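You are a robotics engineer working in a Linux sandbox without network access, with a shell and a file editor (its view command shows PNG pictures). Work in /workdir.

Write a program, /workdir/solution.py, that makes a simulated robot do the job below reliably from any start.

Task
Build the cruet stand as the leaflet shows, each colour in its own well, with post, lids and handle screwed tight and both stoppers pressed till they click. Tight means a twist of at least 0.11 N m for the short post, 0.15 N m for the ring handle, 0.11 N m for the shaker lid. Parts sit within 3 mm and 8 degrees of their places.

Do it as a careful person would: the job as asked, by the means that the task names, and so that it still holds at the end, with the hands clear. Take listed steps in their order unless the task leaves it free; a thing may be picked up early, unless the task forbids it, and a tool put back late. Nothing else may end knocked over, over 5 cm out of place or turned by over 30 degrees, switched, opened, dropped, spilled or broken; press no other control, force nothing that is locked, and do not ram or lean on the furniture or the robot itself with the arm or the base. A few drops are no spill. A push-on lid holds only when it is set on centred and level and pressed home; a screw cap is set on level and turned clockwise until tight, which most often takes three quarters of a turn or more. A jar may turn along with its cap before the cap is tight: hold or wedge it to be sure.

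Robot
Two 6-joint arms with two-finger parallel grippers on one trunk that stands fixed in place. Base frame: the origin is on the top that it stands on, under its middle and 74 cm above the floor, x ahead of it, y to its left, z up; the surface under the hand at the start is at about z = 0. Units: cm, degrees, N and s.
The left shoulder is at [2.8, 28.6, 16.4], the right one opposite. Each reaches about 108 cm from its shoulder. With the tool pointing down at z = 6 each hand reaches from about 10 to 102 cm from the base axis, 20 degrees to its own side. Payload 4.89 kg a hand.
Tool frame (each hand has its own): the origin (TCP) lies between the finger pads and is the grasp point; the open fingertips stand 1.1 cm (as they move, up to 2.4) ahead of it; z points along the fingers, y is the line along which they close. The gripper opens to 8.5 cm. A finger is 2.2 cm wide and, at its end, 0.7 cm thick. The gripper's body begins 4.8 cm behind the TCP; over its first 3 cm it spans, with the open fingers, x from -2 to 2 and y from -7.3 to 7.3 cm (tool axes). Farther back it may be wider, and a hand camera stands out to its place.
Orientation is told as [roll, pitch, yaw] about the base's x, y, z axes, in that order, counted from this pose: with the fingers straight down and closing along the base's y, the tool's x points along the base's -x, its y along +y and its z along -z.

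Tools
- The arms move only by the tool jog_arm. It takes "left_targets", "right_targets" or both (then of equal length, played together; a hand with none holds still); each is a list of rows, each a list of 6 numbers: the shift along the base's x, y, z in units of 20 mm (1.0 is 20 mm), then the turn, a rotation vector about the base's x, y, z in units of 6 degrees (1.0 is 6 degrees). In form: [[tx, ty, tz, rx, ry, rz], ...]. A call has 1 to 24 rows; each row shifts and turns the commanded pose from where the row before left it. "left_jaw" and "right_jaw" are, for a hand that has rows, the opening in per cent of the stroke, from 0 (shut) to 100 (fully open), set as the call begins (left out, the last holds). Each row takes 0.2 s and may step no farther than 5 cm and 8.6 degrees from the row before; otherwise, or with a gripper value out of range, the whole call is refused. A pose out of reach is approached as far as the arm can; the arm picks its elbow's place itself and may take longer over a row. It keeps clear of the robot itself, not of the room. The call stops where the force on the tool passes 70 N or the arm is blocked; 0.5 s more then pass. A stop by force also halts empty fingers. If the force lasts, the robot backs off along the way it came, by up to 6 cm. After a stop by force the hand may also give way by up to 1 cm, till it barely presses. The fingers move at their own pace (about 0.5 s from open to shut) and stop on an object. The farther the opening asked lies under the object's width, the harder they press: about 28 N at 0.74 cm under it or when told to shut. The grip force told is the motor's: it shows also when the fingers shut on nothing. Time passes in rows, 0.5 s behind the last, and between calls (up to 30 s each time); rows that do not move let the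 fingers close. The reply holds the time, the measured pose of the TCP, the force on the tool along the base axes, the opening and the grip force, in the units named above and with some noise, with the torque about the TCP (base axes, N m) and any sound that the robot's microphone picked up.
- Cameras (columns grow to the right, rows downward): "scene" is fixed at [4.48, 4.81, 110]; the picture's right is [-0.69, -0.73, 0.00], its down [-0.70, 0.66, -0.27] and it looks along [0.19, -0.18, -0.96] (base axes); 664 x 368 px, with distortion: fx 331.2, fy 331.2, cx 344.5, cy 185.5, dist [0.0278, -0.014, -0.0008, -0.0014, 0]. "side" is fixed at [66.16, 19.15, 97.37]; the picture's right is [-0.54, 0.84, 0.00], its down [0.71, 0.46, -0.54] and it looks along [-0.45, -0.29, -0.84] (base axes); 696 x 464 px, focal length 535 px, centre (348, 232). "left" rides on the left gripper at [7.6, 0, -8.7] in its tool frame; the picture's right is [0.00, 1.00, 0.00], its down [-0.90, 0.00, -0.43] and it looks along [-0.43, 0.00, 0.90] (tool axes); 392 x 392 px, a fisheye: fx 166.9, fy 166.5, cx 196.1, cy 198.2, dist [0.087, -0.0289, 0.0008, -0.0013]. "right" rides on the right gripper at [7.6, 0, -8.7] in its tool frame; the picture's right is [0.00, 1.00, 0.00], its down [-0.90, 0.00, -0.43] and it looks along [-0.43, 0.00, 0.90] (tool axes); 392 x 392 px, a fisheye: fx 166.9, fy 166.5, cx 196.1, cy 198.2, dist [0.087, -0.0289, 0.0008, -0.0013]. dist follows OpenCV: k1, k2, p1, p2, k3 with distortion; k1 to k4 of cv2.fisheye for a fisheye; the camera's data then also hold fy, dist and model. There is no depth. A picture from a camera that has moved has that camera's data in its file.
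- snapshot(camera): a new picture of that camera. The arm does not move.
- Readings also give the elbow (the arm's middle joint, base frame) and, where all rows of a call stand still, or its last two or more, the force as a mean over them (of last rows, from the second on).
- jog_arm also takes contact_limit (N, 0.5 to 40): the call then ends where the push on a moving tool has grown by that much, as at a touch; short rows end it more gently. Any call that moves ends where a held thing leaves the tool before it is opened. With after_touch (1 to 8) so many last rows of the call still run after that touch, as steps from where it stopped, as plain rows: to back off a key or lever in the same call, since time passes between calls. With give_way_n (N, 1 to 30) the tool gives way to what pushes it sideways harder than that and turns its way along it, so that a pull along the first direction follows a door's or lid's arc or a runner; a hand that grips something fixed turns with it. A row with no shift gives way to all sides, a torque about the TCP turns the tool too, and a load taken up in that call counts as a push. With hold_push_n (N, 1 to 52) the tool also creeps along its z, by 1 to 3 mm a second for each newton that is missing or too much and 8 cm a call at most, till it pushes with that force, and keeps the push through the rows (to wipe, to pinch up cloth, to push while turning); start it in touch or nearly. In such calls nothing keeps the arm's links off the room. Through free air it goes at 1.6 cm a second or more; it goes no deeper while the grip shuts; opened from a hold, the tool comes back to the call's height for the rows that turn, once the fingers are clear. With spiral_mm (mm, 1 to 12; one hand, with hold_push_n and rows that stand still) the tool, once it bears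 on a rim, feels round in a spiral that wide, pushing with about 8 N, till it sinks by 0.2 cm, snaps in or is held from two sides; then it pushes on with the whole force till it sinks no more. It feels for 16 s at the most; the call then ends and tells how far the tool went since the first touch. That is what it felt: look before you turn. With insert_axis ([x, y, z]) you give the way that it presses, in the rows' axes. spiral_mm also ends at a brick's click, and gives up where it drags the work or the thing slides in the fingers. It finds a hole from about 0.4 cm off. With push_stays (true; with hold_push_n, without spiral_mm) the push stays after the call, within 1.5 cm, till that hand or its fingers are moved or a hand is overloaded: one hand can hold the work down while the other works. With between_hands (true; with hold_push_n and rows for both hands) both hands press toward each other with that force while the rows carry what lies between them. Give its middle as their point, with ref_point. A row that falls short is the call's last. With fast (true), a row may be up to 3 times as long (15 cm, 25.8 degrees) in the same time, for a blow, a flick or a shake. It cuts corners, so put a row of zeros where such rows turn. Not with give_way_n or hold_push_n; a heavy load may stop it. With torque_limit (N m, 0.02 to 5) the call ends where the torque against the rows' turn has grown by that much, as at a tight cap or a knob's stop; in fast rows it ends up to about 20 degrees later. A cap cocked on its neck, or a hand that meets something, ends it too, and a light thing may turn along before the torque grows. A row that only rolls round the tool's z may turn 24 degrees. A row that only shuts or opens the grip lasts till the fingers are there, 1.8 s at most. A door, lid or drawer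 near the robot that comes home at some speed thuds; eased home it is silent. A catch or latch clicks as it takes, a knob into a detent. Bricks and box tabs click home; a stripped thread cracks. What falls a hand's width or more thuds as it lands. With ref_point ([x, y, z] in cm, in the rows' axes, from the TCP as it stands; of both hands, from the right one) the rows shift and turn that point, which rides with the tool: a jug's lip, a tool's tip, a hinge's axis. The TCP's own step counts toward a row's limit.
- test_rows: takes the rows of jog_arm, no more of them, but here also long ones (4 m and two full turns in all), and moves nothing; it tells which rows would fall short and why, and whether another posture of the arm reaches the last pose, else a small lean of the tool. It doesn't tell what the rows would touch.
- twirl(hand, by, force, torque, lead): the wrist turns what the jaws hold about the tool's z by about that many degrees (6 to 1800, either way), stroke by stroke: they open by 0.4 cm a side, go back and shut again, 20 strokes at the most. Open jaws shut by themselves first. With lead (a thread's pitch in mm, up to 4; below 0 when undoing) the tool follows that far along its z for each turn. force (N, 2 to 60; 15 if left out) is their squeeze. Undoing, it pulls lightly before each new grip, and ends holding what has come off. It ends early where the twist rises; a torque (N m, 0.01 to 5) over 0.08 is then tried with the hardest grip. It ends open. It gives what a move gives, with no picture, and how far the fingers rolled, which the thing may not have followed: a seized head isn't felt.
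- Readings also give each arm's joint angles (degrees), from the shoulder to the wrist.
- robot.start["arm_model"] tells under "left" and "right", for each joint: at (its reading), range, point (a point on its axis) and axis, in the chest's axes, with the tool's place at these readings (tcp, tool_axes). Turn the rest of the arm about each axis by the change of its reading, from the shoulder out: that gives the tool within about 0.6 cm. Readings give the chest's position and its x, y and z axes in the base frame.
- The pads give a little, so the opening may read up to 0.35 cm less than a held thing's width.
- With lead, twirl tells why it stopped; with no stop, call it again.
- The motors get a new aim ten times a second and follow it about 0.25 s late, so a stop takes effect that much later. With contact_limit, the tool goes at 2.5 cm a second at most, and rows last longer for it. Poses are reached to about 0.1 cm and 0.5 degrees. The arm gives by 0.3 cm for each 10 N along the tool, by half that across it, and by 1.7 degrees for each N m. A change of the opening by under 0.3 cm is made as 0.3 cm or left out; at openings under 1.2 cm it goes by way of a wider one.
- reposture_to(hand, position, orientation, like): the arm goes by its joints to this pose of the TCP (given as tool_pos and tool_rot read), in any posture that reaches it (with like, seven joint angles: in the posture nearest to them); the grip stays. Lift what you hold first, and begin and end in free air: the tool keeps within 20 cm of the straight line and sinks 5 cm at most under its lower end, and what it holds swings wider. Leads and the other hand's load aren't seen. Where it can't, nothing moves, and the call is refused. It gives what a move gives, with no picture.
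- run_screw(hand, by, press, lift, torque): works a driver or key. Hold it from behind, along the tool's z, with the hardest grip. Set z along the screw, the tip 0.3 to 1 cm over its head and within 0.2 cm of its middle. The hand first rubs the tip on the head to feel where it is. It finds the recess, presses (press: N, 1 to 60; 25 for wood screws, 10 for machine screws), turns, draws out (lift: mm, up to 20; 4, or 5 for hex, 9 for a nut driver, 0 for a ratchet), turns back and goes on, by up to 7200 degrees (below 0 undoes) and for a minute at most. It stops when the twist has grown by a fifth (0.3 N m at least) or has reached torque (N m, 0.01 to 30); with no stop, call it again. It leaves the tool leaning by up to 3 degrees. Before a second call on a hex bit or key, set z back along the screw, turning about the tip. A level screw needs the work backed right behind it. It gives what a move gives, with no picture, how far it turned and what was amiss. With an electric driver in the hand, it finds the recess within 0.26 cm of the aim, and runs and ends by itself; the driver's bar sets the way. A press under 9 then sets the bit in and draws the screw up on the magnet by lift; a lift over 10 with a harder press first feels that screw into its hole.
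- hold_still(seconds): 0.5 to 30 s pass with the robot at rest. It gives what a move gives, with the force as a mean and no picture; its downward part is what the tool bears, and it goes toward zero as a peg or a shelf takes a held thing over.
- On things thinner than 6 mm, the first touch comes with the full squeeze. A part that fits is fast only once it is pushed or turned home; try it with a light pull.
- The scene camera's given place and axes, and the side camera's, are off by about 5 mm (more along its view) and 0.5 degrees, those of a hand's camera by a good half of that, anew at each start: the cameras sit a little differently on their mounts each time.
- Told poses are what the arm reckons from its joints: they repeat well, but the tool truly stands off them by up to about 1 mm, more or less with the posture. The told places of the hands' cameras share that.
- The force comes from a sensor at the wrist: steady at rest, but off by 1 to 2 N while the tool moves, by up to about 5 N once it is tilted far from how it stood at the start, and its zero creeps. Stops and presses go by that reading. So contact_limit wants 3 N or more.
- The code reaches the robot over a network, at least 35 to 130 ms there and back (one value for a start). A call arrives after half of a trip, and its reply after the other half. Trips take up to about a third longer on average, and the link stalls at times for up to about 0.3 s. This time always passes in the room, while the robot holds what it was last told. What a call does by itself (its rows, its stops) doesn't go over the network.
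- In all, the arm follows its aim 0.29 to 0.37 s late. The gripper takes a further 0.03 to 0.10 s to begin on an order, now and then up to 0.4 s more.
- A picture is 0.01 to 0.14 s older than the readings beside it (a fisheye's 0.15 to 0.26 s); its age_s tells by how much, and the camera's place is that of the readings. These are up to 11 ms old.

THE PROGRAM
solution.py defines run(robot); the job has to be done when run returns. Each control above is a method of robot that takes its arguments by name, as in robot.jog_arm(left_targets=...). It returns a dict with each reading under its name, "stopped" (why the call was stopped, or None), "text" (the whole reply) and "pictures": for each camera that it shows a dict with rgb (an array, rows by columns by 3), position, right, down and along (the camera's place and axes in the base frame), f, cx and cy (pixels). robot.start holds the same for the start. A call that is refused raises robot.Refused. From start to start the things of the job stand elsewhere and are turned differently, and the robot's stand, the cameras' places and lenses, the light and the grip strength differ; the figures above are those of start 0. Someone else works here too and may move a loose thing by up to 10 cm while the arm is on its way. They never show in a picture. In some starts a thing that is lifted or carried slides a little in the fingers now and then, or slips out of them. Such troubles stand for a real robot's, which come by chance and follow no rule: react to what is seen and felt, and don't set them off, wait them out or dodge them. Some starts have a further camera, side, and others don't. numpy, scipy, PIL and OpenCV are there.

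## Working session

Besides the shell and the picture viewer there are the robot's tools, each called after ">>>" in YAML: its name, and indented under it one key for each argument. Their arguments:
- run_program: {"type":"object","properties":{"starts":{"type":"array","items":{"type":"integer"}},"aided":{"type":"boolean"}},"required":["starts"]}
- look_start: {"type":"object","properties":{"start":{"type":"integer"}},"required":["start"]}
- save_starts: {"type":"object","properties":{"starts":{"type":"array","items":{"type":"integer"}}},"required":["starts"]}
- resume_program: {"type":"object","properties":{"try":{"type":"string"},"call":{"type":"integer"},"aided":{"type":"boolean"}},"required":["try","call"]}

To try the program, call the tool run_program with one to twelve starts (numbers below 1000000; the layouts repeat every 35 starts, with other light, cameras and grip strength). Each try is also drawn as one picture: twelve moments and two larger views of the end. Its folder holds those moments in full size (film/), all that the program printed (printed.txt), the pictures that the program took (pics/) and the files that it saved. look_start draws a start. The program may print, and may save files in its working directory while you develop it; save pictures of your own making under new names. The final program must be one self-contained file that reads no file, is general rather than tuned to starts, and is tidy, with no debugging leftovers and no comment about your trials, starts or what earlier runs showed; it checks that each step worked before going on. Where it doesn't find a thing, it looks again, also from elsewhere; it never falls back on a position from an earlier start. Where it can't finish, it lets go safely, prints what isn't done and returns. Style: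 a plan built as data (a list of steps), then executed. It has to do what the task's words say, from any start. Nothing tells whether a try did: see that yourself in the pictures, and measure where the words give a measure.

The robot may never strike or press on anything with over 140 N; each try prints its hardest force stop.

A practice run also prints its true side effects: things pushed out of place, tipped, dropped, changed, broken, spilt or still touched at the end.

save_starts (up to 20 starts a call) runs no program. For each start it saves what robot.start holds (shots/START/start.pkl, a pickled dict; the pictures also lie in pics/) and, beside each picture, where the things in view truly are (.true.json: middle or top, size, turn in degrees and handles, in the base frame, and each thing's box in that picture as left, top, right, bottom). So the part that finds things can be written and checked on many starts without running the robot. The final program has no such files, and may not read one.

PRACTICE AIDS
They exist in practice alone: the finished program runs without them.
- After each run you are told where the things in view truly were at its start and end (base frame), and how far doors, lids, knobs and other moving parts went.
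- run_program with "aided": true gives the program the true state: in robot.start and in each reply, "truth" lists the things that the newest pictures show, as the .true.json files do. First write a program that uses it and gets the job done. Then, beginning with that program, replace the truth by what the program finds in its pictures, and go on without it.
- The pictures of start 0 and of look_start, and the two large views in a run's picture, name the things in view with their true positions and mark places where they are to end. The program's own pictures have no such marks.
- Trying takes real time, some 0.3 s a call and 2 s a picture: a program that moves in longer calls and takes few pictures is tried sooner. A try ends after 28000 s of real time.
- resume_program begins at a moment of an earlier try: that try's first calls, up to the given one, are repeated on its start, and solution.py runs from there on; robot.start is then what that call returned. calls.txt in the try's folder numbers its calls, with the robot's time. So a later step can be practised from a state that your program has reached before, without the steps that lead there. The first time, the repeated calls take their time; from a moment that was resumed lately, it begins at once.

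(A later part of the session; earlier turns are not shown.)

```bash
cd /workdir && ls -la . src dev && wc -l src/* && cat src/00_head.py src/10_geometry.py src/20_robot.py
```

```text
.:
total 96
drwxr-xr-x  9 agent agent  4096 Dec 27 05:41 .
drwxr-xr-x 22 root  root   4096 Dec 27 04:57 ..
drwxr-xr-x  3 agent agent  4096 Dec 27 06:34 dev
drwxr-xr-x  2 agent agent  4096 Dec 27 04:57 pics
drwxr-xr-x 42 agent agent  4096 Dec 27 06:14 runs
drwxr-xr-x 42 agent agent  4096 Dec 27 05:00 shots
-rw-r--r--  1 agent agent 56933 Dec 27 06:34 solution.py
drwxr-xr-x  2 agent agent  4096 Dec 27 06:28 src
drwxr-xr-x  3 agent agent  4096 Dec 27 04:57 start0
drwxr-xr-x  2 agent agent  4096 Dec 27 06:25 tmp

dev:
total 128
drwxr-xr-x 3 agent agent 4096 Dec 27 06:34 .
drwxr-xr-x 9 agent agent 4096 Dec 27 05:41 ..
drwxr-xr-x 2 agent agent 4096 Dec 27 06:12 __pycache__
-rw-r--r-- 1 agent agent 2605 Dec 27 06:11 aid.py
-rw-r--r-- 1 agent agent 1365 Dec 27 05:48 an_probe.py
-rw-r--r-- 1 agent agent 1103 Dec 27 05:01 base0.py
-rwxr-xr-x 1 agent agent  337 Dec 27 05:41 build.sh
-rw-r--r-- 1 agent agent 1367 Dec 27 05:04 cam.py
-rw-r--r-- 1 agent agent 4209 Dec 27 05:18 exp0.py
-rwxr-xr-x 1 agent agent  254 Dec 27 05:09 last.sh
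-rw-r--r-- 1 agent agent  800 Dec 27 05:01 mont.py
-rw-r--r-- 1 agent agent 1925 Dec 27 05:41 overlay.py
-rw-r--r-- 1 agent agent  250 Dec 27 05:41 pics.py
-rw-r--r-- 1 agent agent 1300 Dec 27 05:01 plot_layouts.py
-rw-r--r-- 1 agent agent  412 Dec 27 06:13 show_data.py
-rw-r--r-- 1 agent agent 2204 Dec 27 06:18 stats0.py
-rw-r--r-- 1 agent agent  244 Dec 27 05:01 truth.py
-rw-r--r-- 1 agent agent 1361 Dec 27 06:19 tv.py
-rw-r--r-- 1 agent agent 1847 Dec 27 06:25 tv2.py
-rw-r--r-- 1 agent agent  908 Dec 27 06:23 tv3.py
-rw-r--r-- 1 agent agent  528 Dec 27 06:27 tv4.py
-rw-r--r-- 1 agent agent 1552 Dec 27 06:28 tv5.py
-rw-r--r-- 1 agent agent 2758 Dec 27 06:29 tv6.py
-rw-r--r-- 1 agent agent  570 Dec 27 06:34 tv7.py
-rw-r--r-- 1 agent agent  355 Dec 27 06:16 vdata.py
-rw-r--r-- 1 agent agent 1501 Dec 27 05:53 x1.py
-rw-r--r-- 1 agent agent  963 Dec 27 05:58 x2.py
-rw-r--r-- 1 agent agent 1366 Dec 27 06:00 x3.py
-rw-r--r-- 1 agent agent  889 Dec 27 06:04 x4.py
-rw-r--r-- 1 agent agent 1802 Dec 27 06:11 x_collect.py
-rw-r--r-- 1 agent agent 1611 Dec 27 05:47 x_probe.py

src:
total 88
drwxr-xr-x 2 agent agent  4096 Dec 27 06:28 .
drwxr-xr-x 9 agent agent  4096 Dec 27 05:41 ..
-rw-r--r-- 1 agent agent   258 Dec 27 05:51 00_head.py
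-rw-r--r-- 1 agent agent  4955 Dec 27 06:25 10_geometry.py
-rw-r--r-- 1 agent agent  5585 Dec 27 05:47 20_robot.py
-rw-r--r-- 1 agent agent  5154 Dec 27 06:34 30_parts.py
-rw-r--r-- 1 agent agent 13510 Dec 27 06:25 40_vision.py
-rw-r--r-- 1 agent agent  4464 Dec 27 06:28 45_edges.py
-rw-r--r-- 1 agent agent  9756 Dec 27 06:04 50_arm.py
-rw-r--r-- 1 agent agent  3467 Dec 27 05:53 60_cell.py
-rw-r--r-- 1 agent agent  9768 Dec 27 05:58 80_skills.py
    9 src/00_head.py
  143 src/10_geometry.py
  110 src/20_robot.py
  110 src/30_parts.py
  239 src/40_vision.py
   82 src/45_edges.py
  203 src/50_arm.py
   63 src/60_cell.py
  193 src/80_skills.py
 1152 total
"""Builds the cruet stand: finds the parts with the hand cameras, then works through PLAN."""

import itertools
from dataclasses import dataclass

import cv2
import numpy as np
from scipy import ndimage, optimize
from scipy.spatial.transform import Rotation
# ----------------------------------------------------------------------------- geometry

UP = np.array([0.0, 0.0, 1.0])
DOWN = np.diag([-1.0, 1.0, -1.0])


def heading(deg):
    """Level unit vector(s) at an angle from the base's x."""
    a = np.radians(deg)
    return np.stack([np.cos(a), np.sin(a), np.zeros_like(a)], -1)


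def bearing(v):
    return float(np.degrees(np.arctan2(v[1], v[0])))


def wrap(deg, period=360.0):
    return (deg + period / 2) % period - period / 2


def turn(axis, deg):
    return Rotation.from_rotvec(np.asarray(axis, float) * deg, degrees=True).as_matrix()


def tool_axes(yaw, tilt=0.0):
    """Tool axes with the wrist leaning by `tilt` toward `yaw`; the camera is on the far side."""
    return turn(UP, yaw) @ turn([0, 1, 0], tilt) @ DOWN


def at_height(p, z):
    return np.array([p[0], p[1], z], float)


def ramp(x, low, high):
    return np.clip((x - low) / (high - low), 0, 1)


def unit(v):
    return v / np.linalg.norm(v, axis=-1, keepdims=True)


class Pose:
    """A place and three axes (the columns of R)."""

    def __init__(self, p, R=None):
        self.p = np.array(p, float)
        self.R = np.eye(3) if R is None else np.array(R, float)

    def __matmul__(self, other):
        return Pose(self.p + self.R @ other.p, self.R @ other.R)

    def __call__(self, points):
        return np.asarray(points, float) @ self.R.T + self.p

    def inverse(self):
        return Pose(-self.R.T @ self.p, self.R.T)

    def shifted(self, d):
        return Pose(self.p + d, self.R)

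    def turned(self, axis, deg, about=None):
        T, c = turn(axis, deg), self.p if about is None else about
        return Pose(c + T @ (self.p - c), T @ self.R)

    def step_to(self, other):
        """Shift (cm) and rotation vector (degrees) that lead to the other pose."""
        return other.p - self.p, Rotation.from_matrix(other.R @ self.R.T).as_rotvec(degrees=True)

    def line_to(self, other, cm, deg):
        d, w = self.step_to(other)
        n = max(1, int(np.ceil(max(np.linalg.norm(d) / cm, np.linalg.norm(w) / deg))))
        return [Pose(self.p + d * k / n, turn(w, k / n) @ self.R) for k in range(1, n + 1)]

    @property
    def yaw(self):
        return bearing(self.R[:, 0])


class Solid:
    """A box (three half sizes) or a cylinder along z (radius, half length)."""

    def __init__(self, pose, half, colour='grey'):
        self.pose, self.half, self.colour = pose, np.array(half, float), colour

    def moved(self, pose):
        return Solid(pose @ self.pose, self.half, self.colour)

    @property
    def area(self):
        """Of its largest outline."""
        return 4 * np.prod(np.sort(self.half)[-2:])

    def skin(self, margin):
        """Points on the edges of the solid, grown by a margin."""
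        half = self.half + margin
        if len(half) == 2:
            points = heading(np.arange(0.0, 360, 22.5))[:, None] * half[0] + np.linspace(-UP, UP, 2 + int(half[1] / 4)) * half[1]
        else:
            points = np.array(list(itertools.product((-1, -0.5, 0, 0.5, 1), repeat=3))) * half
        return self.pose(points.reshape(-1, 3))

    def distance(self, points):
        q = np.abs((points - self.pose.p) @ self.pose.R)
        if len(self.half) == 2:
            q = np.stack([np.hypot(q[..., 0], q[..., 1]), q[..., 2]], -1)
        q = q - self.half
        return np.linalg.norm(np.maximum(q, 0), axis=-1) + np.minimum(q.max(-1), 0)


def rod(a, b, radius, colour='grey'):
    a, b = np.array(a, float), np.array(b, float)
    z = unit(b - a)
    x = unit(np.cross([0.6, 0.8, 0.01], z))
    return Solid(Pose((a + b) / 2, np.stack([x, np.cross(z, x), z], 1)), [radius, np.linalg.norm(b - a) / 2], colour)


def box(x, y, z, colour='grey'):
    spans = np.array([x, y, z], float)
    return Solid(Pose(spans.mean(1)), np.ptp(spans, axis=1) / 2, colour)


def beads(a, b, radius, n):
    """n balls (x, y, z, radius) from a to b; a and b may be arrays of points."""
    t = np.linspace(0, 1, n)[:, None]
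    p = np.asarray(a, float)[..., None, :] * (1 - t) + np.asarray(b, float)[..., None, :] * t
    return np.concatenate([p, np.full(p.shape[:-1] + (1,), radius)], -1)


def carried(balls, p, R):
    """Balls given in a frame, as they stand for each of many poses of that frame."""
    centres = np.einsum('nij,kj->nki', R, balls[:, :3]) + p[:, None]
    return np.concatenate([centres, np.broadcast_to(balls[:, 3:], centres.shape[:2] + (1,))], -1)


def clearance(balls, solids):
    """The least gap between the balls (poses x balls x 4) and the solids, for each pose."""
    gap = np.full(len(balls), 10.0)
    centres, radii = balls[..., :3], balls[..., 3]
    low, high = centres.min((0, 1)), centres.max((0, 1))
    for solid in solids:
        if np.linalg.norm(solid.pose.p - np.clip(solid.pose.p, low, high)) < np.linalg.norm(solid.half) + radii.max() + 5:
            gap = np.minimum(gap, (solid.distance(centres) - radii).min(1))
    return gap
# ----------------------------------------------------------------------------- the robot's shape

STROKE = 8.53
CAMERA = np.array([7.6, 0.0, -8.7])
TRUNK = [rod([0, 0, 0], [0, 0, 10], 5.4), box([-11, 7.5], [-3.2, 3.2], [8, 13]), rod([0, 0, 11], [-20, 0, 100], 2.8)]


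def fingertip(opening):
    """How far the fingertips stand ahead of the TCP."""
    return float(np.interp(opening, [0, 1.72, 3.44, 5.12, 6.84, STROKE], [2.39, 2.43, 2.34, 2.05, 1.67, 1.07]))


def finger_balls(opening):
    tip, pad, balls = fingertip(opening), opening / 2, []
    for s in (-1, 1):
        for x in (-0.78, 0, 0.78):
            balls.append(beads([x, s * (pad + 0.37), tip - 0.35], [x, s * (pad + 0.45), tip - 1.6], 0.38, 3))
        for x in (-0.6, 0.6):
            balls.append(beads([x, s * (pad + 0.6), tip - 2.3], [x, s * (pad + 0.8), tip - 3.4], 0.6, 2))
        balls.append(beads([0, s * (pad + 0.7), tip - 1.1], [0, s * (pad + 1.0), tip - 3.2], 0.6, 3))
    return np.concatenate(balls)


def palm_balls(opening):
    """The fingers' links, the gripper's body and the camera."""
    tip, pad, balls = fingertip(opening), opening / 2, []
    knuckle = np.interp(opening, [0, STROKE / 2, STROKE], [-6.3, -7.3, -8.7])
    for s in (-1, 1):
        joint = [0, s * (pad + 2.5), tip - 5.1]
        balls.append(beads([0, s * (pad + 1.5), tip - 4.5], joint, 1.1, 2))
        balls.append(beads(joint, [0, s * 5.9, knuckle], 1.15, 4)[1:])
        for x in (-1.2, 1.2):
            balls.append(beads([x, s * (pad + 0.8), tip - 4.3], [x, s * 1.3, -7.0], 0.85, 4))
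    balls.append(beads([0, 0, -8.8], [0, 0, -14.0], 4.2, 3))
    balls.append(beads([4.0, 0, -13.0], [6.5, 0, -11.5], 1.6, 2))
    balls.append(beads([8.0, -0.8, -9.9], [8.0, 0.8, -9.9], 2.4, 2))
    return np.concatenate(balls)


class Kinematics:
    """One arm with the elbow up. The left arm is worked out as the mirror image of a right one."""

    def __init__(self, model, chest):
        point, axis = np.array(model['point']), np.array(model['axis'])
        self.mirror = np.array([1.0, -np.sign(point[0, 1]), 1.0])
        self.base = point[0] + chest

        def across(i, j):
            return np.linalg.norm(np.cross(point[j] - point[i], axis[1]))

        self.upper, self.fore = across(1, 3), across(3, 4)
        self.side = abs((point[5] - point[0]) @ axis[1])
        self.link = abs((point[6] - point[5]) @ axis[5])
        self.length = abs((np.array(model['tcp']) - point[5]) @ axis[6])
        self.low, self.high = np.delete(np.array(model['range']), 2, axis=0).T

    @staticmethod
    def _plane(psi):
        zero = np.zeros_like(psi)
        return np.stack([np.cos(psi), np.sin(psi), zero], -1), np.stack([-np.sin(psi), np.cos(psi), zero], -1)

    def joints(self, p, R):
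        """Joint angles (degrees) for many poses; NaN where a pose is out of reach."""
        x, z = R[:, :, 0] * self.mirror, R[:, :, 2] * self.mirror
        wrist = (p - self.base) * self.mirror - self.length * z
        with np.errstate(invalid='ignore'):
            psi = np.arctan2(wrist[:, 1], wrist[:, 0]) - np.arcsin(self.side / np.hypot(wrist[:, 0], wrist[:, 1]))
            out, lateral = self._plane(psi)
            slope = np.arctan2((z * out).sum(1), z[:, 2]) % (2 * np.pi) - np.pi / 2
            r = (wrist * out).sum(1) - self.link * np.sin(slope)
            h = wrist[:, 2] - self.link * np.cos(slope)
            elbow = np.arccos((r * r + h * h - self.upper ** 2 - self.fore ** 2) / (2 * self.upper * self.fore))
        lift = np.arctan2(r, h) - np.arctan2(self.fore * np.sin(elbow), self.upper + self.fore * np.cos(elbow))
        back = -(np.sin(slope)[:, None] * out + np.cos(slope)[:, None] * UP)
        roll = np.arctan2((np.cross(back, x) * z).sum(1), (back * x).sum(1))
        swing = np.arccos(np.clip((z * lateral).sum(1), -1, 1))
        return np.degrees(np.stack([psi, lift, elbow, lift + elbow + np.pi / 2 - slope, swing, roll], 1))

    def chain(self, q):
        """Tool places, tool axes and the links' balls for many sets of joint angles."""
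        psi, lift, elbow, bend, swing, roll = np.radians(q).T
        out, lateral = self._plane(psi)

        def along(angle):
            return np.sin(angle)[:, None] * out + np.cos(angle)[:, None] * UP

        slope = lift + elbow + np.pi / 2 - bend
        d = along(slope)
        z = np.cos(swing)[:, None] * lateral + np.sin(swing)[:, None] * along(slope + np.pi / 2)
        x = -np.cos(roll)[:, None] * d - np.sin(roll)[:, None] * np.cross(z, d)
        e = self.upper * along(lift)
        w1 = e + self.fore * along(lift + elbow)
        w2 = w1 + self.side * lateral
        w3 = w2 + self.link * d
        balls = np.concatenate([
            beads(5 * lateral, 15.5 * lateral, 6.1, 4),
            beads(13.8 * lateral + 0.15 * e, 13.8 * lateral + 0.85 * e, 5.4, 7),
            beads(e + 15 * lateral, e, 6.4, 4),
            beads(e + 0.15 * (w1 - e), w1, 4.6, 8),
            beads(w1 - 2 * lateral, w2, 4.4, 5),
            beads(w2 - 2.5 * d, w3, 4.4, 4),
            beads(w3 - 2.5 * z, w3 + 8 * z, 4.4, 4)], 1)
        balls[..., :3] = balls[..., :3] * self.mirror + self.base
        x, z = x * self.mirror, z * self.mirror
        return w3 * self.mirror + self.base + self.length * z, np.stack([x, np.cross(z, x), z], 2), balls

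    def slack(self, q):
        """Degrees left to the nearest end of a joint's range, or to the wrist's dead point."""
        room = np.minimum(q - self.low, self.high - q).min(1)
        return np.nan_to_num(np.minimum(room, np.minimum(q[:, 4], 180 - q[:, 4]) - 15), nan=-99.0)
```

```bash
cd /workdir && cat src/30_parts.py src/40_vision.py src/45_edges.py
```

```text
# ----------------------------------------------------------------------------- the parts

def drum(radius, low, high, colour='grey'):
    return Solid(Pose([0, 0, (low + high) / 2]), [radius, (high - low) / 2], colour)


def slab(length, width, low, high, colour='grey'):
    return box([-length / 2, length / 2], [-width / 2, width / 2], [low, high], colour)


@dataclass
class Kind:
    """A part's shape in its own frame: z up as it is fitted, the origin under its middle."""
    solids: list
    width: float = 0.0      # between the pads, gripped from above
    tips: float = 0.0       # where the fingertips are then
    top: float = 0.0        # the upper end of what the pads may take in a slanted grip
    rolls: bool = False     # it is round and may lie on its side
    holes: tuple = ()
    look: tuple = ()        # what is compared with the pictures, if not the solids

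    @property
    def height(self):
        return max(s.skin(0)[:, 2].max() for s in self.solids)

    @property
    def axis_height(self):
        """Of the part lying on its side."""
        return max(self.width / 2, 0.5)

    def top_grip(self, yaw):
        return Pose(UP * (self.tips + fingertip(self.width)), tool_axes(yaw))

    def slanted_grip(self, yaw, slant, depth, flip):
        """The tool leans toward `yaw` by `slant`; a corner of the pads passes the axis by `depth`."""
        R = tool_axes(yaw + 180, -slant) if flip else tool_axes(yaw, slant)
        sin, cos = np.sin(np.radians(slant)), np.cos(np.radians(slant))
        z = max(self.top - depth * cos / sin, 0.3 + 2.2 * sin)
        tip = UP * (z - 1.1 * sin) - heading(yaw) * (depth - 1.1 * cos)
        return Pose(tip - R[:, 2] * fingertip(self.width), R)


def shaker(colour):
    return Kind([drum(1.7, 0, 6.0, colour), drum(1.3, 6.0, 7.0, colour)], 3.4, 4.5, 5.4, True)


def cruet(colour):
    return Kind([drum(2.5, 0, 7.6, colour), drum(1.9, 7.6, 9.0, colour), drum(1.25, 9.0, 11.8, colour)],
                5.0, 5.6, 6.8, True)


# Where the leaflet puts each vessel, in the frame of the foot: x, y and the radius of the plate's hole.
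WELLS = {'cup': (0.0, 4.1, 1.48), 'pepper': (3.18, -3.58, 1.78), 'salt': (-3.18, -3.58, 1.78),
         'vinegar': (5.28, 2.2, 2.58), 'oil': (-5.28, 2.2, 2.58)}
FOOT_TOP, WELL_FLOOR, PLATE_SEAT, PLATE_TOP, STUD_TOP = 2.0, 1.2, 4.6, 4.9, 7.4
LENGTH, WIDTH, CORNER = 17.6, 12.4, 1.0
RING_HEIGHT, RING_RADIUS = 12.0, 1.9
RING = [[RING_RADIUS * np.sin(a), 0, RING_HEIGHT + RING_RADIUS * np.cos(a)] for a in np.linspace(0, 2 * np.pi, 11)]

LEAFLET = Kind([Solid(Pose([7.7, 0, 12.9], turn([0, 1, 0], 30)), [0.6, 22.0, 15.6]),
                box([4, 21], [-22, 22], [0, 6]), box([12, 21], [-22, 22], [0, 20])],
               look=(box([0, 5], [-21, 21], [0, 0.1], 'white'), box([-2.5, 0], [-24, 24], [0, 0.1], 'mat'),
                     box([0, 3], [21.5, 24], [0, 0.1], 'mat'), box([0, 3], [-24, -21.5], [0, 0.1], 'mat')))
FOOT = Kind([slab(LENGTH, WIDTH, 0, FOOT_TOP, 'wood'), drum(0.3, FOOT_TOP, 3.2)])
BLOCK = Kind([slab(16.0, 5.6, 0, 2.4, 'wood')])
PLATE = Kind([slab(LENGTH, WIDTH, 0, 0.3), drum(1.0, 0.3, 1.8)], 2.0, 0.55, 1.8, holes=tuple(WELLS.values()))
POST = Kind([drum(0.9, 0, 2.6), drum(0.3, 2.6, 5.4)], 1.75, 0.6, 2.55, True)
CUP = Kind([drum(1.4, 0, 6.2, 'blue')], 2.8, 4.4, 5.2, True)
LID = Kind([drum(1.64, 0, 1.7)], 3.28, 0.3, 1.3)
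STOPPER = Kind([drum(0.68, 0, 1.3, 'wood'), drum(1.25, 1.3, 3.3, 'white')], 2.5, 1.55, 3.2, True)
HANDLE = Kind([drum(0.65, 0, 2.2), drum(0.32, 2.2, RING_HEIGHT - RING_RADIUS)]
              + [rod(a, b, 0.34) for a, b in zip(RING, RING[1:])], 0.68, 10.1, 7.0, True)

# Large things come first: they are looked for in this order.
KINDS = {'leaflet': LEAFLET, 'foot': FOOT, 'block': BLOCK, 'plate': PLATE, 'vinegar': cruet('red'),
         'oil': cruet('yellow'), 'cup': CUP, 'pepper': shaker('black'), 'salt': shaker('white'), 'handle': HANDLE,
         'lid 1': LID, 'lid 2': LID, 'stopper 1': STOPPER, 'stopper 2': STOPPER, 'post': POST}


def on_side(place, yaw):
    """The pose of a part that lies with its top toward `yaw`, its own y pointing up."""
    z = heading(yaw)
    return Pose(place, np.stack([np.cross(UP, z), UP, z], 1))


class Thing:
    def __init__(self, name):
        self.name, self.kind = name, KINDS[name]
        self.pose = None        # in the base frame; None while it is unknown or in a hand
        self.fitted = False

    @property
    def upright(self):
        return self.pose.R[2, 2] > 0.7

    def solids(self):
        return [] if self.pose is None else [s.moved(self.pose) for s in self.kind.solids]

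    def balls(self):
        """Balls that cover the part, in its own frame."""
        balls = []
        for s in self.kind.solids:
            if len(s.half) == 2:
                r, h = s.half
                reach = max(h - r / 2, 0)
                balls.append(beads(s.pose(-UP * reach), s.pose(UP * reach), r * 1.1, 1 + int(2 * reach / max(r, 1))))
            else:
                for y in (-1, 0, 1):
                    balls.append(beads(s.pose(s.half * [-1, y, 0]), s.pose(s.half * [1, y, 0]), 1.0, 7))
        return np.concatenate(balls)
# ----------------------------------------------------------------------------- reading the pictures

def blur(image, sigma):
    return cv2.GaussianBlur(image, (0, 0), sigma).reshape(image.shape)


def against_mat(rgb):
    """Log red/green, log blue/green and log brightness of each pixel, less those of the green mat round it."""
    light = np.log(rgb.astype(np.float32) + 10)
    tint = np.dstack([blur(light[..., c] - light[..., 1], 0.6) for c in (0, 2)] + [light[..., 1]])
    green = (tint[..., 0] < -0.03) & (tint[..., 0] + tint[..., 1] < -0.14) & (tint[..., 1] > -0.5) & (tint[..., 2] > 4)
    mat = whole = np.median(tint[green], 0) if green.sum() > 500 else np.float32([-0.13, -0.22, 5.1])
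    for tolerance in (0.12, 0.07):
        off = tint - mat
        bare = ((np.hypot(off[..., 0], off[..., 1]) < tolerance) & (np.abs(off[..., 2]) < 0.55)).astype(np.float32)[..., None]
        mat = (blur(tint * bare, 9) + 0.02 * whole) / (blur(bare, 9) + 0.02)
    return tint - mat


def colour_maps(tint):
    """For each colour of the parts: 1 where a pixel has it, 0 on the mat, about a half on anything else."""
    red, blue, light = np.moveaxis(tint, 2, 0)
    hue, strength = np.degrees(np.arctan2(blue, red)), np.hypot(red, blue)
    foreign = np.clip(ramp(strength, 0.02, 0.14) + ramp(light, 0.15, 0.5) + ramp(-light, 0.3, 0.8), 0, 1)
    coloured, dark = ramp(strength, 0.04, 0.08), ramp(-light, 0.15, 0.5)
    grey = np.maximum(ramp(hue, 0, 25) * ramp(-hue, -88, -70) * ramp(-strength, -0.45, -0.33), 1 - coloured)
    warm = ramp(-hue, -25, -5) * ramp(hue, -58, -45) * coloured
    deep = warm * ramp(red - 0.4 * light, 0.38, 0.55)
    shares = {'grey': grey, 'white': grey * (1 - dark), 'wood': warm * (1 - 0.5 * deep), 'red': deep,
              'yellow': ramp(-hue, 42, 55) * coloured, 'blue': ramp(hue, 62, 76) * coloured}
    maps = {name: foreign * (0.5 + 0.5 * share) for name, share in shares.items()}
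    return {**maps, 'black': np.maximum(0.5 * foreign, dark * ramp(-strength, -0.35, -0.25)), 'mat': 1 - foreign}


class View:
    """One picture of a hand's fisheye camera."""

    def __init__(self, picture, mount, balls, solids):
        """`mount` corrects the camera's told place; the balls and solids (the robot) block the sight."""
        self.told = Pose(picture['position'], np.stack([picture[k] for k in ('right', 'down', 'along')], 1))
        self.camera = self.told @ mount
        self.focus, self.centre = np.array([picture['f'], picture['fy']]), np.array([picture['cx'], picture['cy']])
        self.lens = np.r_[picture['dist'][::-1], 1]
        self.tint = against_mat(picture['rgb'])
        self.maps = colour_maps(self.tint)
        self.shape = self.tint.shape[:2]
        self.shadows = {}

        offset = (np.indices(self.shape)[::-1].transpose(1, 2, 0) - self.centre) / self.focus
        radius, angles = np.linalg.norm(offset, axis=2) + 1e-9, np.linspace(0, 1.3, 200)
        angle = np.interp(radius, angles * np.polyval(self.lens, angles ** 2), angles)
        self.rays = np.dstack([offset * (np.sin(angle) / radius)[..., None], np.cos(angle)]) @ self.camera.R.T
        robot = self.behind_balls(balls) | self.behind(solids, 0.8)
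        robot |= ndimage.binary_dilation(ndimage.binary_dilation(robot, iterations=6, mask=self.tint[..., 2] < -0.6))
        self.free = ndimage.binary_opening((radius * self.focus[0] < self.shape[0] / 2 - 8) & ~robot, iterations=3)

    def pixels(self, points, camera=None):
        camera = camera or self.camera
        local = (points - camera.p) @ camera.R
        across = np.hypot(local[..., 0], local[..., 1]) + 1e-9
        angle = np.minimum(np.arctan2(across, local[..., 2]), 1.5)
        return local[..., :2] * (angle * np.polyval(self.lens, angle ** 2) / across)[..., None] * self.focus + self.centre

    def sample(self, image, points):
        """The image at a two-dimensional array of points in the room."""
        return cv2.remap(image.astype(np.float32), self.pixels(points).astype(np.float32), None, cv2.INTER_LINEAR)

    def worth(self, points):
        """The weight of this view at these points: high from near by and from straight above."""
        offset = self.camera.p - points
        return (40 * offset[..., 2] / (offset ** 2).sum(-1)) ** 2

    def behind_balls(self, balls):
        offset = balls[:, :3] - self.camera.p
        reach = (offset ** 2).sum(1) - balls[:, 3] ** 2
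        offset = offset[reach > 0] / np.sqrt(reach[reach > 0])[:, None]
        hit = (self.rays[::2, ::2].astype(np.float32) @ offset.T.astype(np.float32)).max(2) > 1
        return cv2.dilate(cv2.resize(hit.astype(np.uint8), self.shape[::-1], interpolation=cv2.INTER_NEAREST), np.ones((5, 5))) > 0

    def behind(self, solids, margin):
        mask = np.zeros(self.shape, np.uint8)
        for solid in solids:
            points = solid.skin(margin)
            points = points[unit(points - self.camera.p) @ self.camera.R[:, 2] > 0.1]
            if len(points) > 2:
                cv2.fillConvexPoly(mask, cv2.convexHull(np.round(self.pixels(points) * 8).astype(np.int32)), 1, shift=3)
        return mask > 0

    def clear_of(self, things):
        """The pixels that show neither the robot nor any of these things."""
        clear = self.free.copy()
        for thing in things:
            if thing.pose is not None:
                if thing.pose not in self.shadows:
                    self.shadows[thing.pose] = self.behind(thing.solids(), 0.01 * np.linalg.norm(thing.pose.p - self.camera.p))
                clear &= ~self.shadows[thing.pose]
        return clear

    def keep_to(self, outline):
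        """Gives up the pixels that look past the table's convex outline."""
        ground = self.camera.p[:2] + self.rays[..., :2] * (self.camera.p[2] / np.maximum(-self.rays[..., 2:], 0.01))
        self.free &= inside(outline, ground) > 0.7


def inside(outline, points):
    """How deep the points lie within a convex outline that runs counter-clockwise."""
    sides = unit(np.roll(outline, -1, 0) - outline)
    normals = np.stack([-sides[:, 1], sides[:, 0]], 1)
    return (points[..., :2] @ normals.T - (outline * normals).sum(1)).min(-1)


def circle(x, y, radius, z, step=15.0):
    return heading(np.arange(0.0, 360, step)) * radius + [x, y, z]


def plane(centre, radius, step, z):
    """A square of points, with x along the columns and y along the rows."""
    ticks = np.arange(-int(radius / step), int(radius / step) + 1) * step
    x, y = np.meshgrid(centre[0] + ticks, centre[1] + ticks)
    return np.dstack([x, y, np.full_like(x, z)])


def fuse(views, masks, colour, points):
    """How well each point is seen at all (0 to 1), and that times the mean of a colour's map over the views."""
    total = np.zeros(points.shape[:2] + (2,), np.float32)
    for view, mask in zip(views, masks):
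        total += view.sample(np.dstack([mask, view.maps[colour] * mask]), points) * view.worth(points)[..., None]
    return np.moveaxis(total / (total[..., :1] + 0.08), 2, 0)


def table_outline(views):
    points = plane([35, 0], 90, 1.0, 0)
    seen, mat = fuse(views, [v.free for v in views], 'mat', points)
    bare = ndimage.binary_opening((mat > 0.7 * seen) & (seen > 0.25), iterations=2)
    labels, _ = ndimage.label(ndimage.binary_dilation(bare, iterations=2))
    sizes = np.bincount(labels[bare], minlength=1)
    hull = cv2.convexHull(points[bare & (sizes[labels] > 0.1 * sizes.max())][:, :2].astype(np.float32), clockwise=False)
    return cv2.approxPolyDP(hull, 0.5, True)[:, 0].astype(float)


class Figure:
    """A part resting in one way, to be matched against views by its silhouette."""

    def __init__(self, kind, rest):
        solids = sorted((s.moved(rest) for s in kind.look or kind.solids), key=lambda s: round(s.pose.p[2], 1))
        skin = np.concatenate([s.skin(0) for s in solids])
        lying = abs(rest.R[2, 2]) < 0.7
        self.middle = (skin.min(0) + skin.max(0)) / 2 if lying else at_height(rest.p, solids[0].pose.p[2])
        self.rest = rest.shifted(-self.middle)
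        self.patches = [(s.colour, s.skin(0) - self.middle) for s in solids]
        self.patches += [('mat', self.rest(circle(x, y, r, 0.2))) for x, y, r in kind.holes]
        self.colours = sorted({s.colour for s in solids})
        self.radius = np.linalg.norm((skin - self.middle)[:, :2], axis=1).max()
        self.round = kind.width > 0 and not (lying or kind.holes)

    def silhouettes(self, eye, yaws, step):
        """Yaws x rows x columns x colours: the part as an eye sees it on the level of its middle."""
        turns, outlines = Rotation.from_euler('z', np.c_[yaws], degrees=True).as_matrix(), []
        for _, points in self.patches:
            points = points @ turns.transpose(0, 2, 1)
            outlines.append((eye + (points - eye) * eye[2] / (eye[2] - points[..., 2:]))[..., :2] / step)
        softness = 0.003 * np.linalg.norm(eye) / step + 0.4
        pad = int(max(np.abs(o).max() for o in outlines) + 2 * softness + 1)
        side = 2 * pad + 1
        drawn = np.zeros((len(yaws), 4 * side, 4 * side, len(self.colours)), np.uint8)
        for (colour, _), outline in zip(self.patches, outlines):
            for image, corners in zip(drawn, np.round(((outline + pad) * 4 + 1.5) * 16).astype(np.int32)):
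                cv2.fillConvexPoly(image, cv2.convexHull(corners), [255 * (c == colour) for c in self.colours], shift=4)
        strip = cv2.resize(np.concatenate(drawn), None, fx=0.25, fy=0.25, interpolation=cv2.INTER_AREA)
        return blur(strip.astype(np.float32) / 255, softness).reshape(len(yaws), side, side, -1)

    def gains(self, view, mask, centre, reach, step, yaws):
        """Over rows, columns and yaws: the gain in this view, the most it could be, and that if nothing were hidden."""
        drawn = self.silhouettes(view.camera.p - centre, yaws, step)
        side, square = drawn.shape[1], drawn.sum(3) ** 2
        layers = np.dstack([mask] + [view.maps[colour] * mask for colour in self.colours])
        layers = view.sample(layers, plane(centre, (int(reach / step) + side / 2) * step, step, centre[2]))
        windows = np.lib.stride_tricks.sliding_window_view(layers, (side, side), (0, 1))
        most = np.tensordot(windows[:, :, 0], square, ((2, 3), (1, 2)))
        found = np.tensordot(windows[:, :, 1:], drawn, ((2, 3, 4), (3, 1, 2)))
        return np.array([2 * found - most, most, 0 * most + square.sum((1, 2))]) * step ** 2


class Match:
    """A guess at a part's pose that is narrowed down, level by level.

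    gain: the area of the right colour that the part explains, less the mat that it would cover;
    quality: the gain as a share of the most it could be; seen: the share of the part that was in sight.
    """

    def __init__(self, figure, centre, reach, yaw=0.0, swing=180.0):
        self.figure, self.centre, self.reach, self.yaw, self.swing = figure, at_height(centre, figure.middle[2]), reach, yaw, swing
        self.step = max(figure.radius / 16, 0.3)
        self.gain = self.quality = self.seen = 0.0

    @property
    def pose(self):
        return Pose(self.centre, turn(UP, self.yaw)) @ self.figure.rest

    def narrow(self, views, masks):
        figure, step = self.figure, self.step
        near = plane(self.centre, figure.radius, figure.radius / 3, self.centre[2])
        worth = np.array([v.worth(self.centre) * v.sample(v.free, near).mean() for v in views]) + 1e-6
        best = np.argsort(-worth)[:6]
        pitch = min(np.degrees(1.5 * step / figure.radius), 15)
        yaws = [0.0] if figure.round else self.yaw + np.arange(-int(self.swing / pitch), int(self.swing / pitch) + 1) * pitch
        gain, most, whole = sum(figure.gains(views[i], masks[i], self.centre, self.reach, step, yaws) * worth[i] for i in best)
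        row, column, k = top = np.unravel_index(gain.argmax(), gain.shape)
        self.centre = self.centre + np.array([column - len(gain) // 2, row - len(gain) // 2, 0]) * step
        self.yaw, self.reach, self.swing, self.step = yaws[k], 2.1 * step, 1.6 * pitch, step / 2
        self.gain = gain[top] / (worth[best].sum() + 0.05)
        self.quality, self.seen = gain[top] / max(most[top], 1e-3), most[top] / whole[top]


def best_match(views, masks, matches):
    for _ in range(3):
        for match in matches:
            match.narrow(views, masks)
        matches.sort(key=lambda m: -m.gain)
        matches = [m for m in matches if m.gain >= matches[0].gain - 0.3 * abs(matches[0].gain)]
    return matches[0] if matches else None


def resting_ways(kind):
    standing = [] if kind is HANDLE else [Pose([0, 0, 0])]
    return standing + [on_side(UP * kind.axis_height, 0)] * kind.rolls


def guesses(views, masks, kind, centre, reach):
    """Matches that start from the strongest blobs of the part's colour."""
    main = max(kind.look or kind.solids, key=lambda s: s.area)
    size = min(np.sqrt(main.area) / 2, 5.0)
    points = plane(centre, reach, 0.5, min(main.pose.p[2], 2.0))
    colour = blur(fuse(views, masks, main.colour, points)[1], 1.4 * size)
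    peaks = (colour == ndimage.maximum_filter(colour, int(4 * size) + 3)) & (colour > max(0.1, 0.25 * colour.max()))
    places = points[peaks][np.argsort(-colour[peaks])][:3 if size > 2 else 8]
    figures = [Figure(kind, rest) for rest in resting_ways(kind)]
    swing, share = (35, 1.0) if kind is LEAFLET else (180, 1.0 if kind is HANDLE else 0.4)
    return [Match(figure, place, share * figure.radius + 1, 0, swing) for place in places for figure in figures]
# ----------------------------------------------------------------------------- measuring the foot and the plate

def nudged(pose, change):
    """The pose after a small shift (cm) and turn (degrees) in its own frame."""
    return pose @ Pose(change[:3], Rotation.from_rotvec(change[3:6], degrees=True).as_matrix())


class Rim:
    """The upper edges of the foot or the plate, and the channel of the tint in which they stand out."""

    def __init__(self, kind, channel):
        self.channel, self.height = channel, 2 * kind.solids[0].half[2]
        inner = np.array([LENGTH / 2 - CORNER, WIDTH / 2 - CORNER, 0])
        points, normals = [], []
        for angle in range(0, 360, 90):
            out, along = heading(angle), heading(angle + 90)
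            for t in np.linspace(-1, 1, 24):
                points.append(inner * (out + along * t) + out * CORNER)
                normals.append(out)
        for x, y, r in kind.holes:
            ring = circle(0, 0, 1, 0, 360 / round(9 * r))
            points += list(ring * r + [x, y, 0])
            normals += list(-ring)
        self.points, self.normals = np.array(points) + UP * self.height, np.array(normals)

    def sightings(self, view, mask, camera, pose, reach):
        """Edge points of the model, their normals, and the rays (camera frame) on which the picture shows them."""
        facing = ((pose.inverse()(camera.p) - self.points) * self.normals).sum(1) > 0
        points, step = self.points - np.outer(facing, UP) * self.height, 0.04
        offsets = np.arange(-reach - 0.2, reach + 0.21, step)
        lines = view.camera(camera.inverse()(pose(points[:, None] + self.normals[:, None] * offsets[:, None])))
        drop = -ndimage.gaussian_filter1d(view.sample(view.tint[..., self.channel], lines), 3, axis=1, order=1) / step
        k, rows = drop[:, 4:-4].argmax(1) + 4, np.arange(len(points))
        before, peak, after = drop[rows, k - 1], drop[rows, k], drop[rows, k + 1]
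        good = (view.sample(mask, lines).min(1) > 0.99) & (peak > 0.12) & (peak >= np.maximum(before, after))
        shift = offsets[k] + step * (after - before) / (4 * peak - 2 * before - 2 * after + 1e-9)
        rays = camera.inverse()(pose(points + self.normals * shift[:, None]))
        return points[good], self.normals[good], rays[good]

    def fit(self, views, masks, pose, slack=(9, 9, 0, 0, 0, 9), mount=None, reach=0.9):
        """Fits the pose, within its slack, and if a mount is given that too.

        Returns the pose, the mount and how many edge points a view has close to the fitted model, on average.
        """
        spread = np.r_[slack, 0.1, np.array([0.3, 0.3, 0.3, 0.3, 0.3, 0.3]) * (mount is not None)]

        def placed(x):
            x = x * spread
            cameras = [view.camera if mount is None else view.told @ nudged(mount, x[7:]) for view in views]
            return nudged(pose, x), cameras, x[6]

        def misfit(x):
            at, cameras, fringe = placed(x)
            gaps = []
            for camera, (points, normals, rays) in zip(cameras, seen):
                eye = at.inverse() @ camera
                rays = rays @ eye.R.T
                hits = eye.p + rays * ((points[:, 2] - eye.p[2]) / rays[:, 2])[:, None]
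                gaps.append((((hits - points) * normals).sum(1) - fringe) / (0.003 * np.linalg.norm(eye.p) + 0.03))
            return np.concatenate(gaps + [x])

        x = np.zeros(13)
        for span in (reach, 0.45, 0.25):
            at, cameras, _ = placed(x)
            seen = [self.sightings(view, mask, camera, at, span) for view, mask, camera in zip(views, masks, cameras)]
            x = optimize.least_squares(misfit, x, loss='cauchy', f_scale=span * 3, max_nfev=30).x
        close = (np.abs(misfit(x)[:-13]) < 1).sum() / len(views)
        return placed(x)[0], mount and nudged(mount, (x * spread)[7:]), close


FOOT_RIM, PLATE_RIM = Rim(FOOT, 0), Rim(PLATE, 1)


def well_contrast(views, masks, pose):
    """How much darker the wells' rims are than the wood round them, if the foot lies like this."""
    found = []
    for view, mask in zip(views, masks):
        for x, y, r in WELLS.values():
            rings = pose(np.array([circle(x, y, r + d, FOOT_TOP) for d in (0.35, 0.05, -0.05, -0.15, -0.25)]))
            light = view.sample(view.tint[..., 2], rings)
            found += list(np.minimum(light[0] - light[1:].min(0), 0.3)[view.sample(mask, rings).min(0) > 0.99])
    return np.mean(found or [0])
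```

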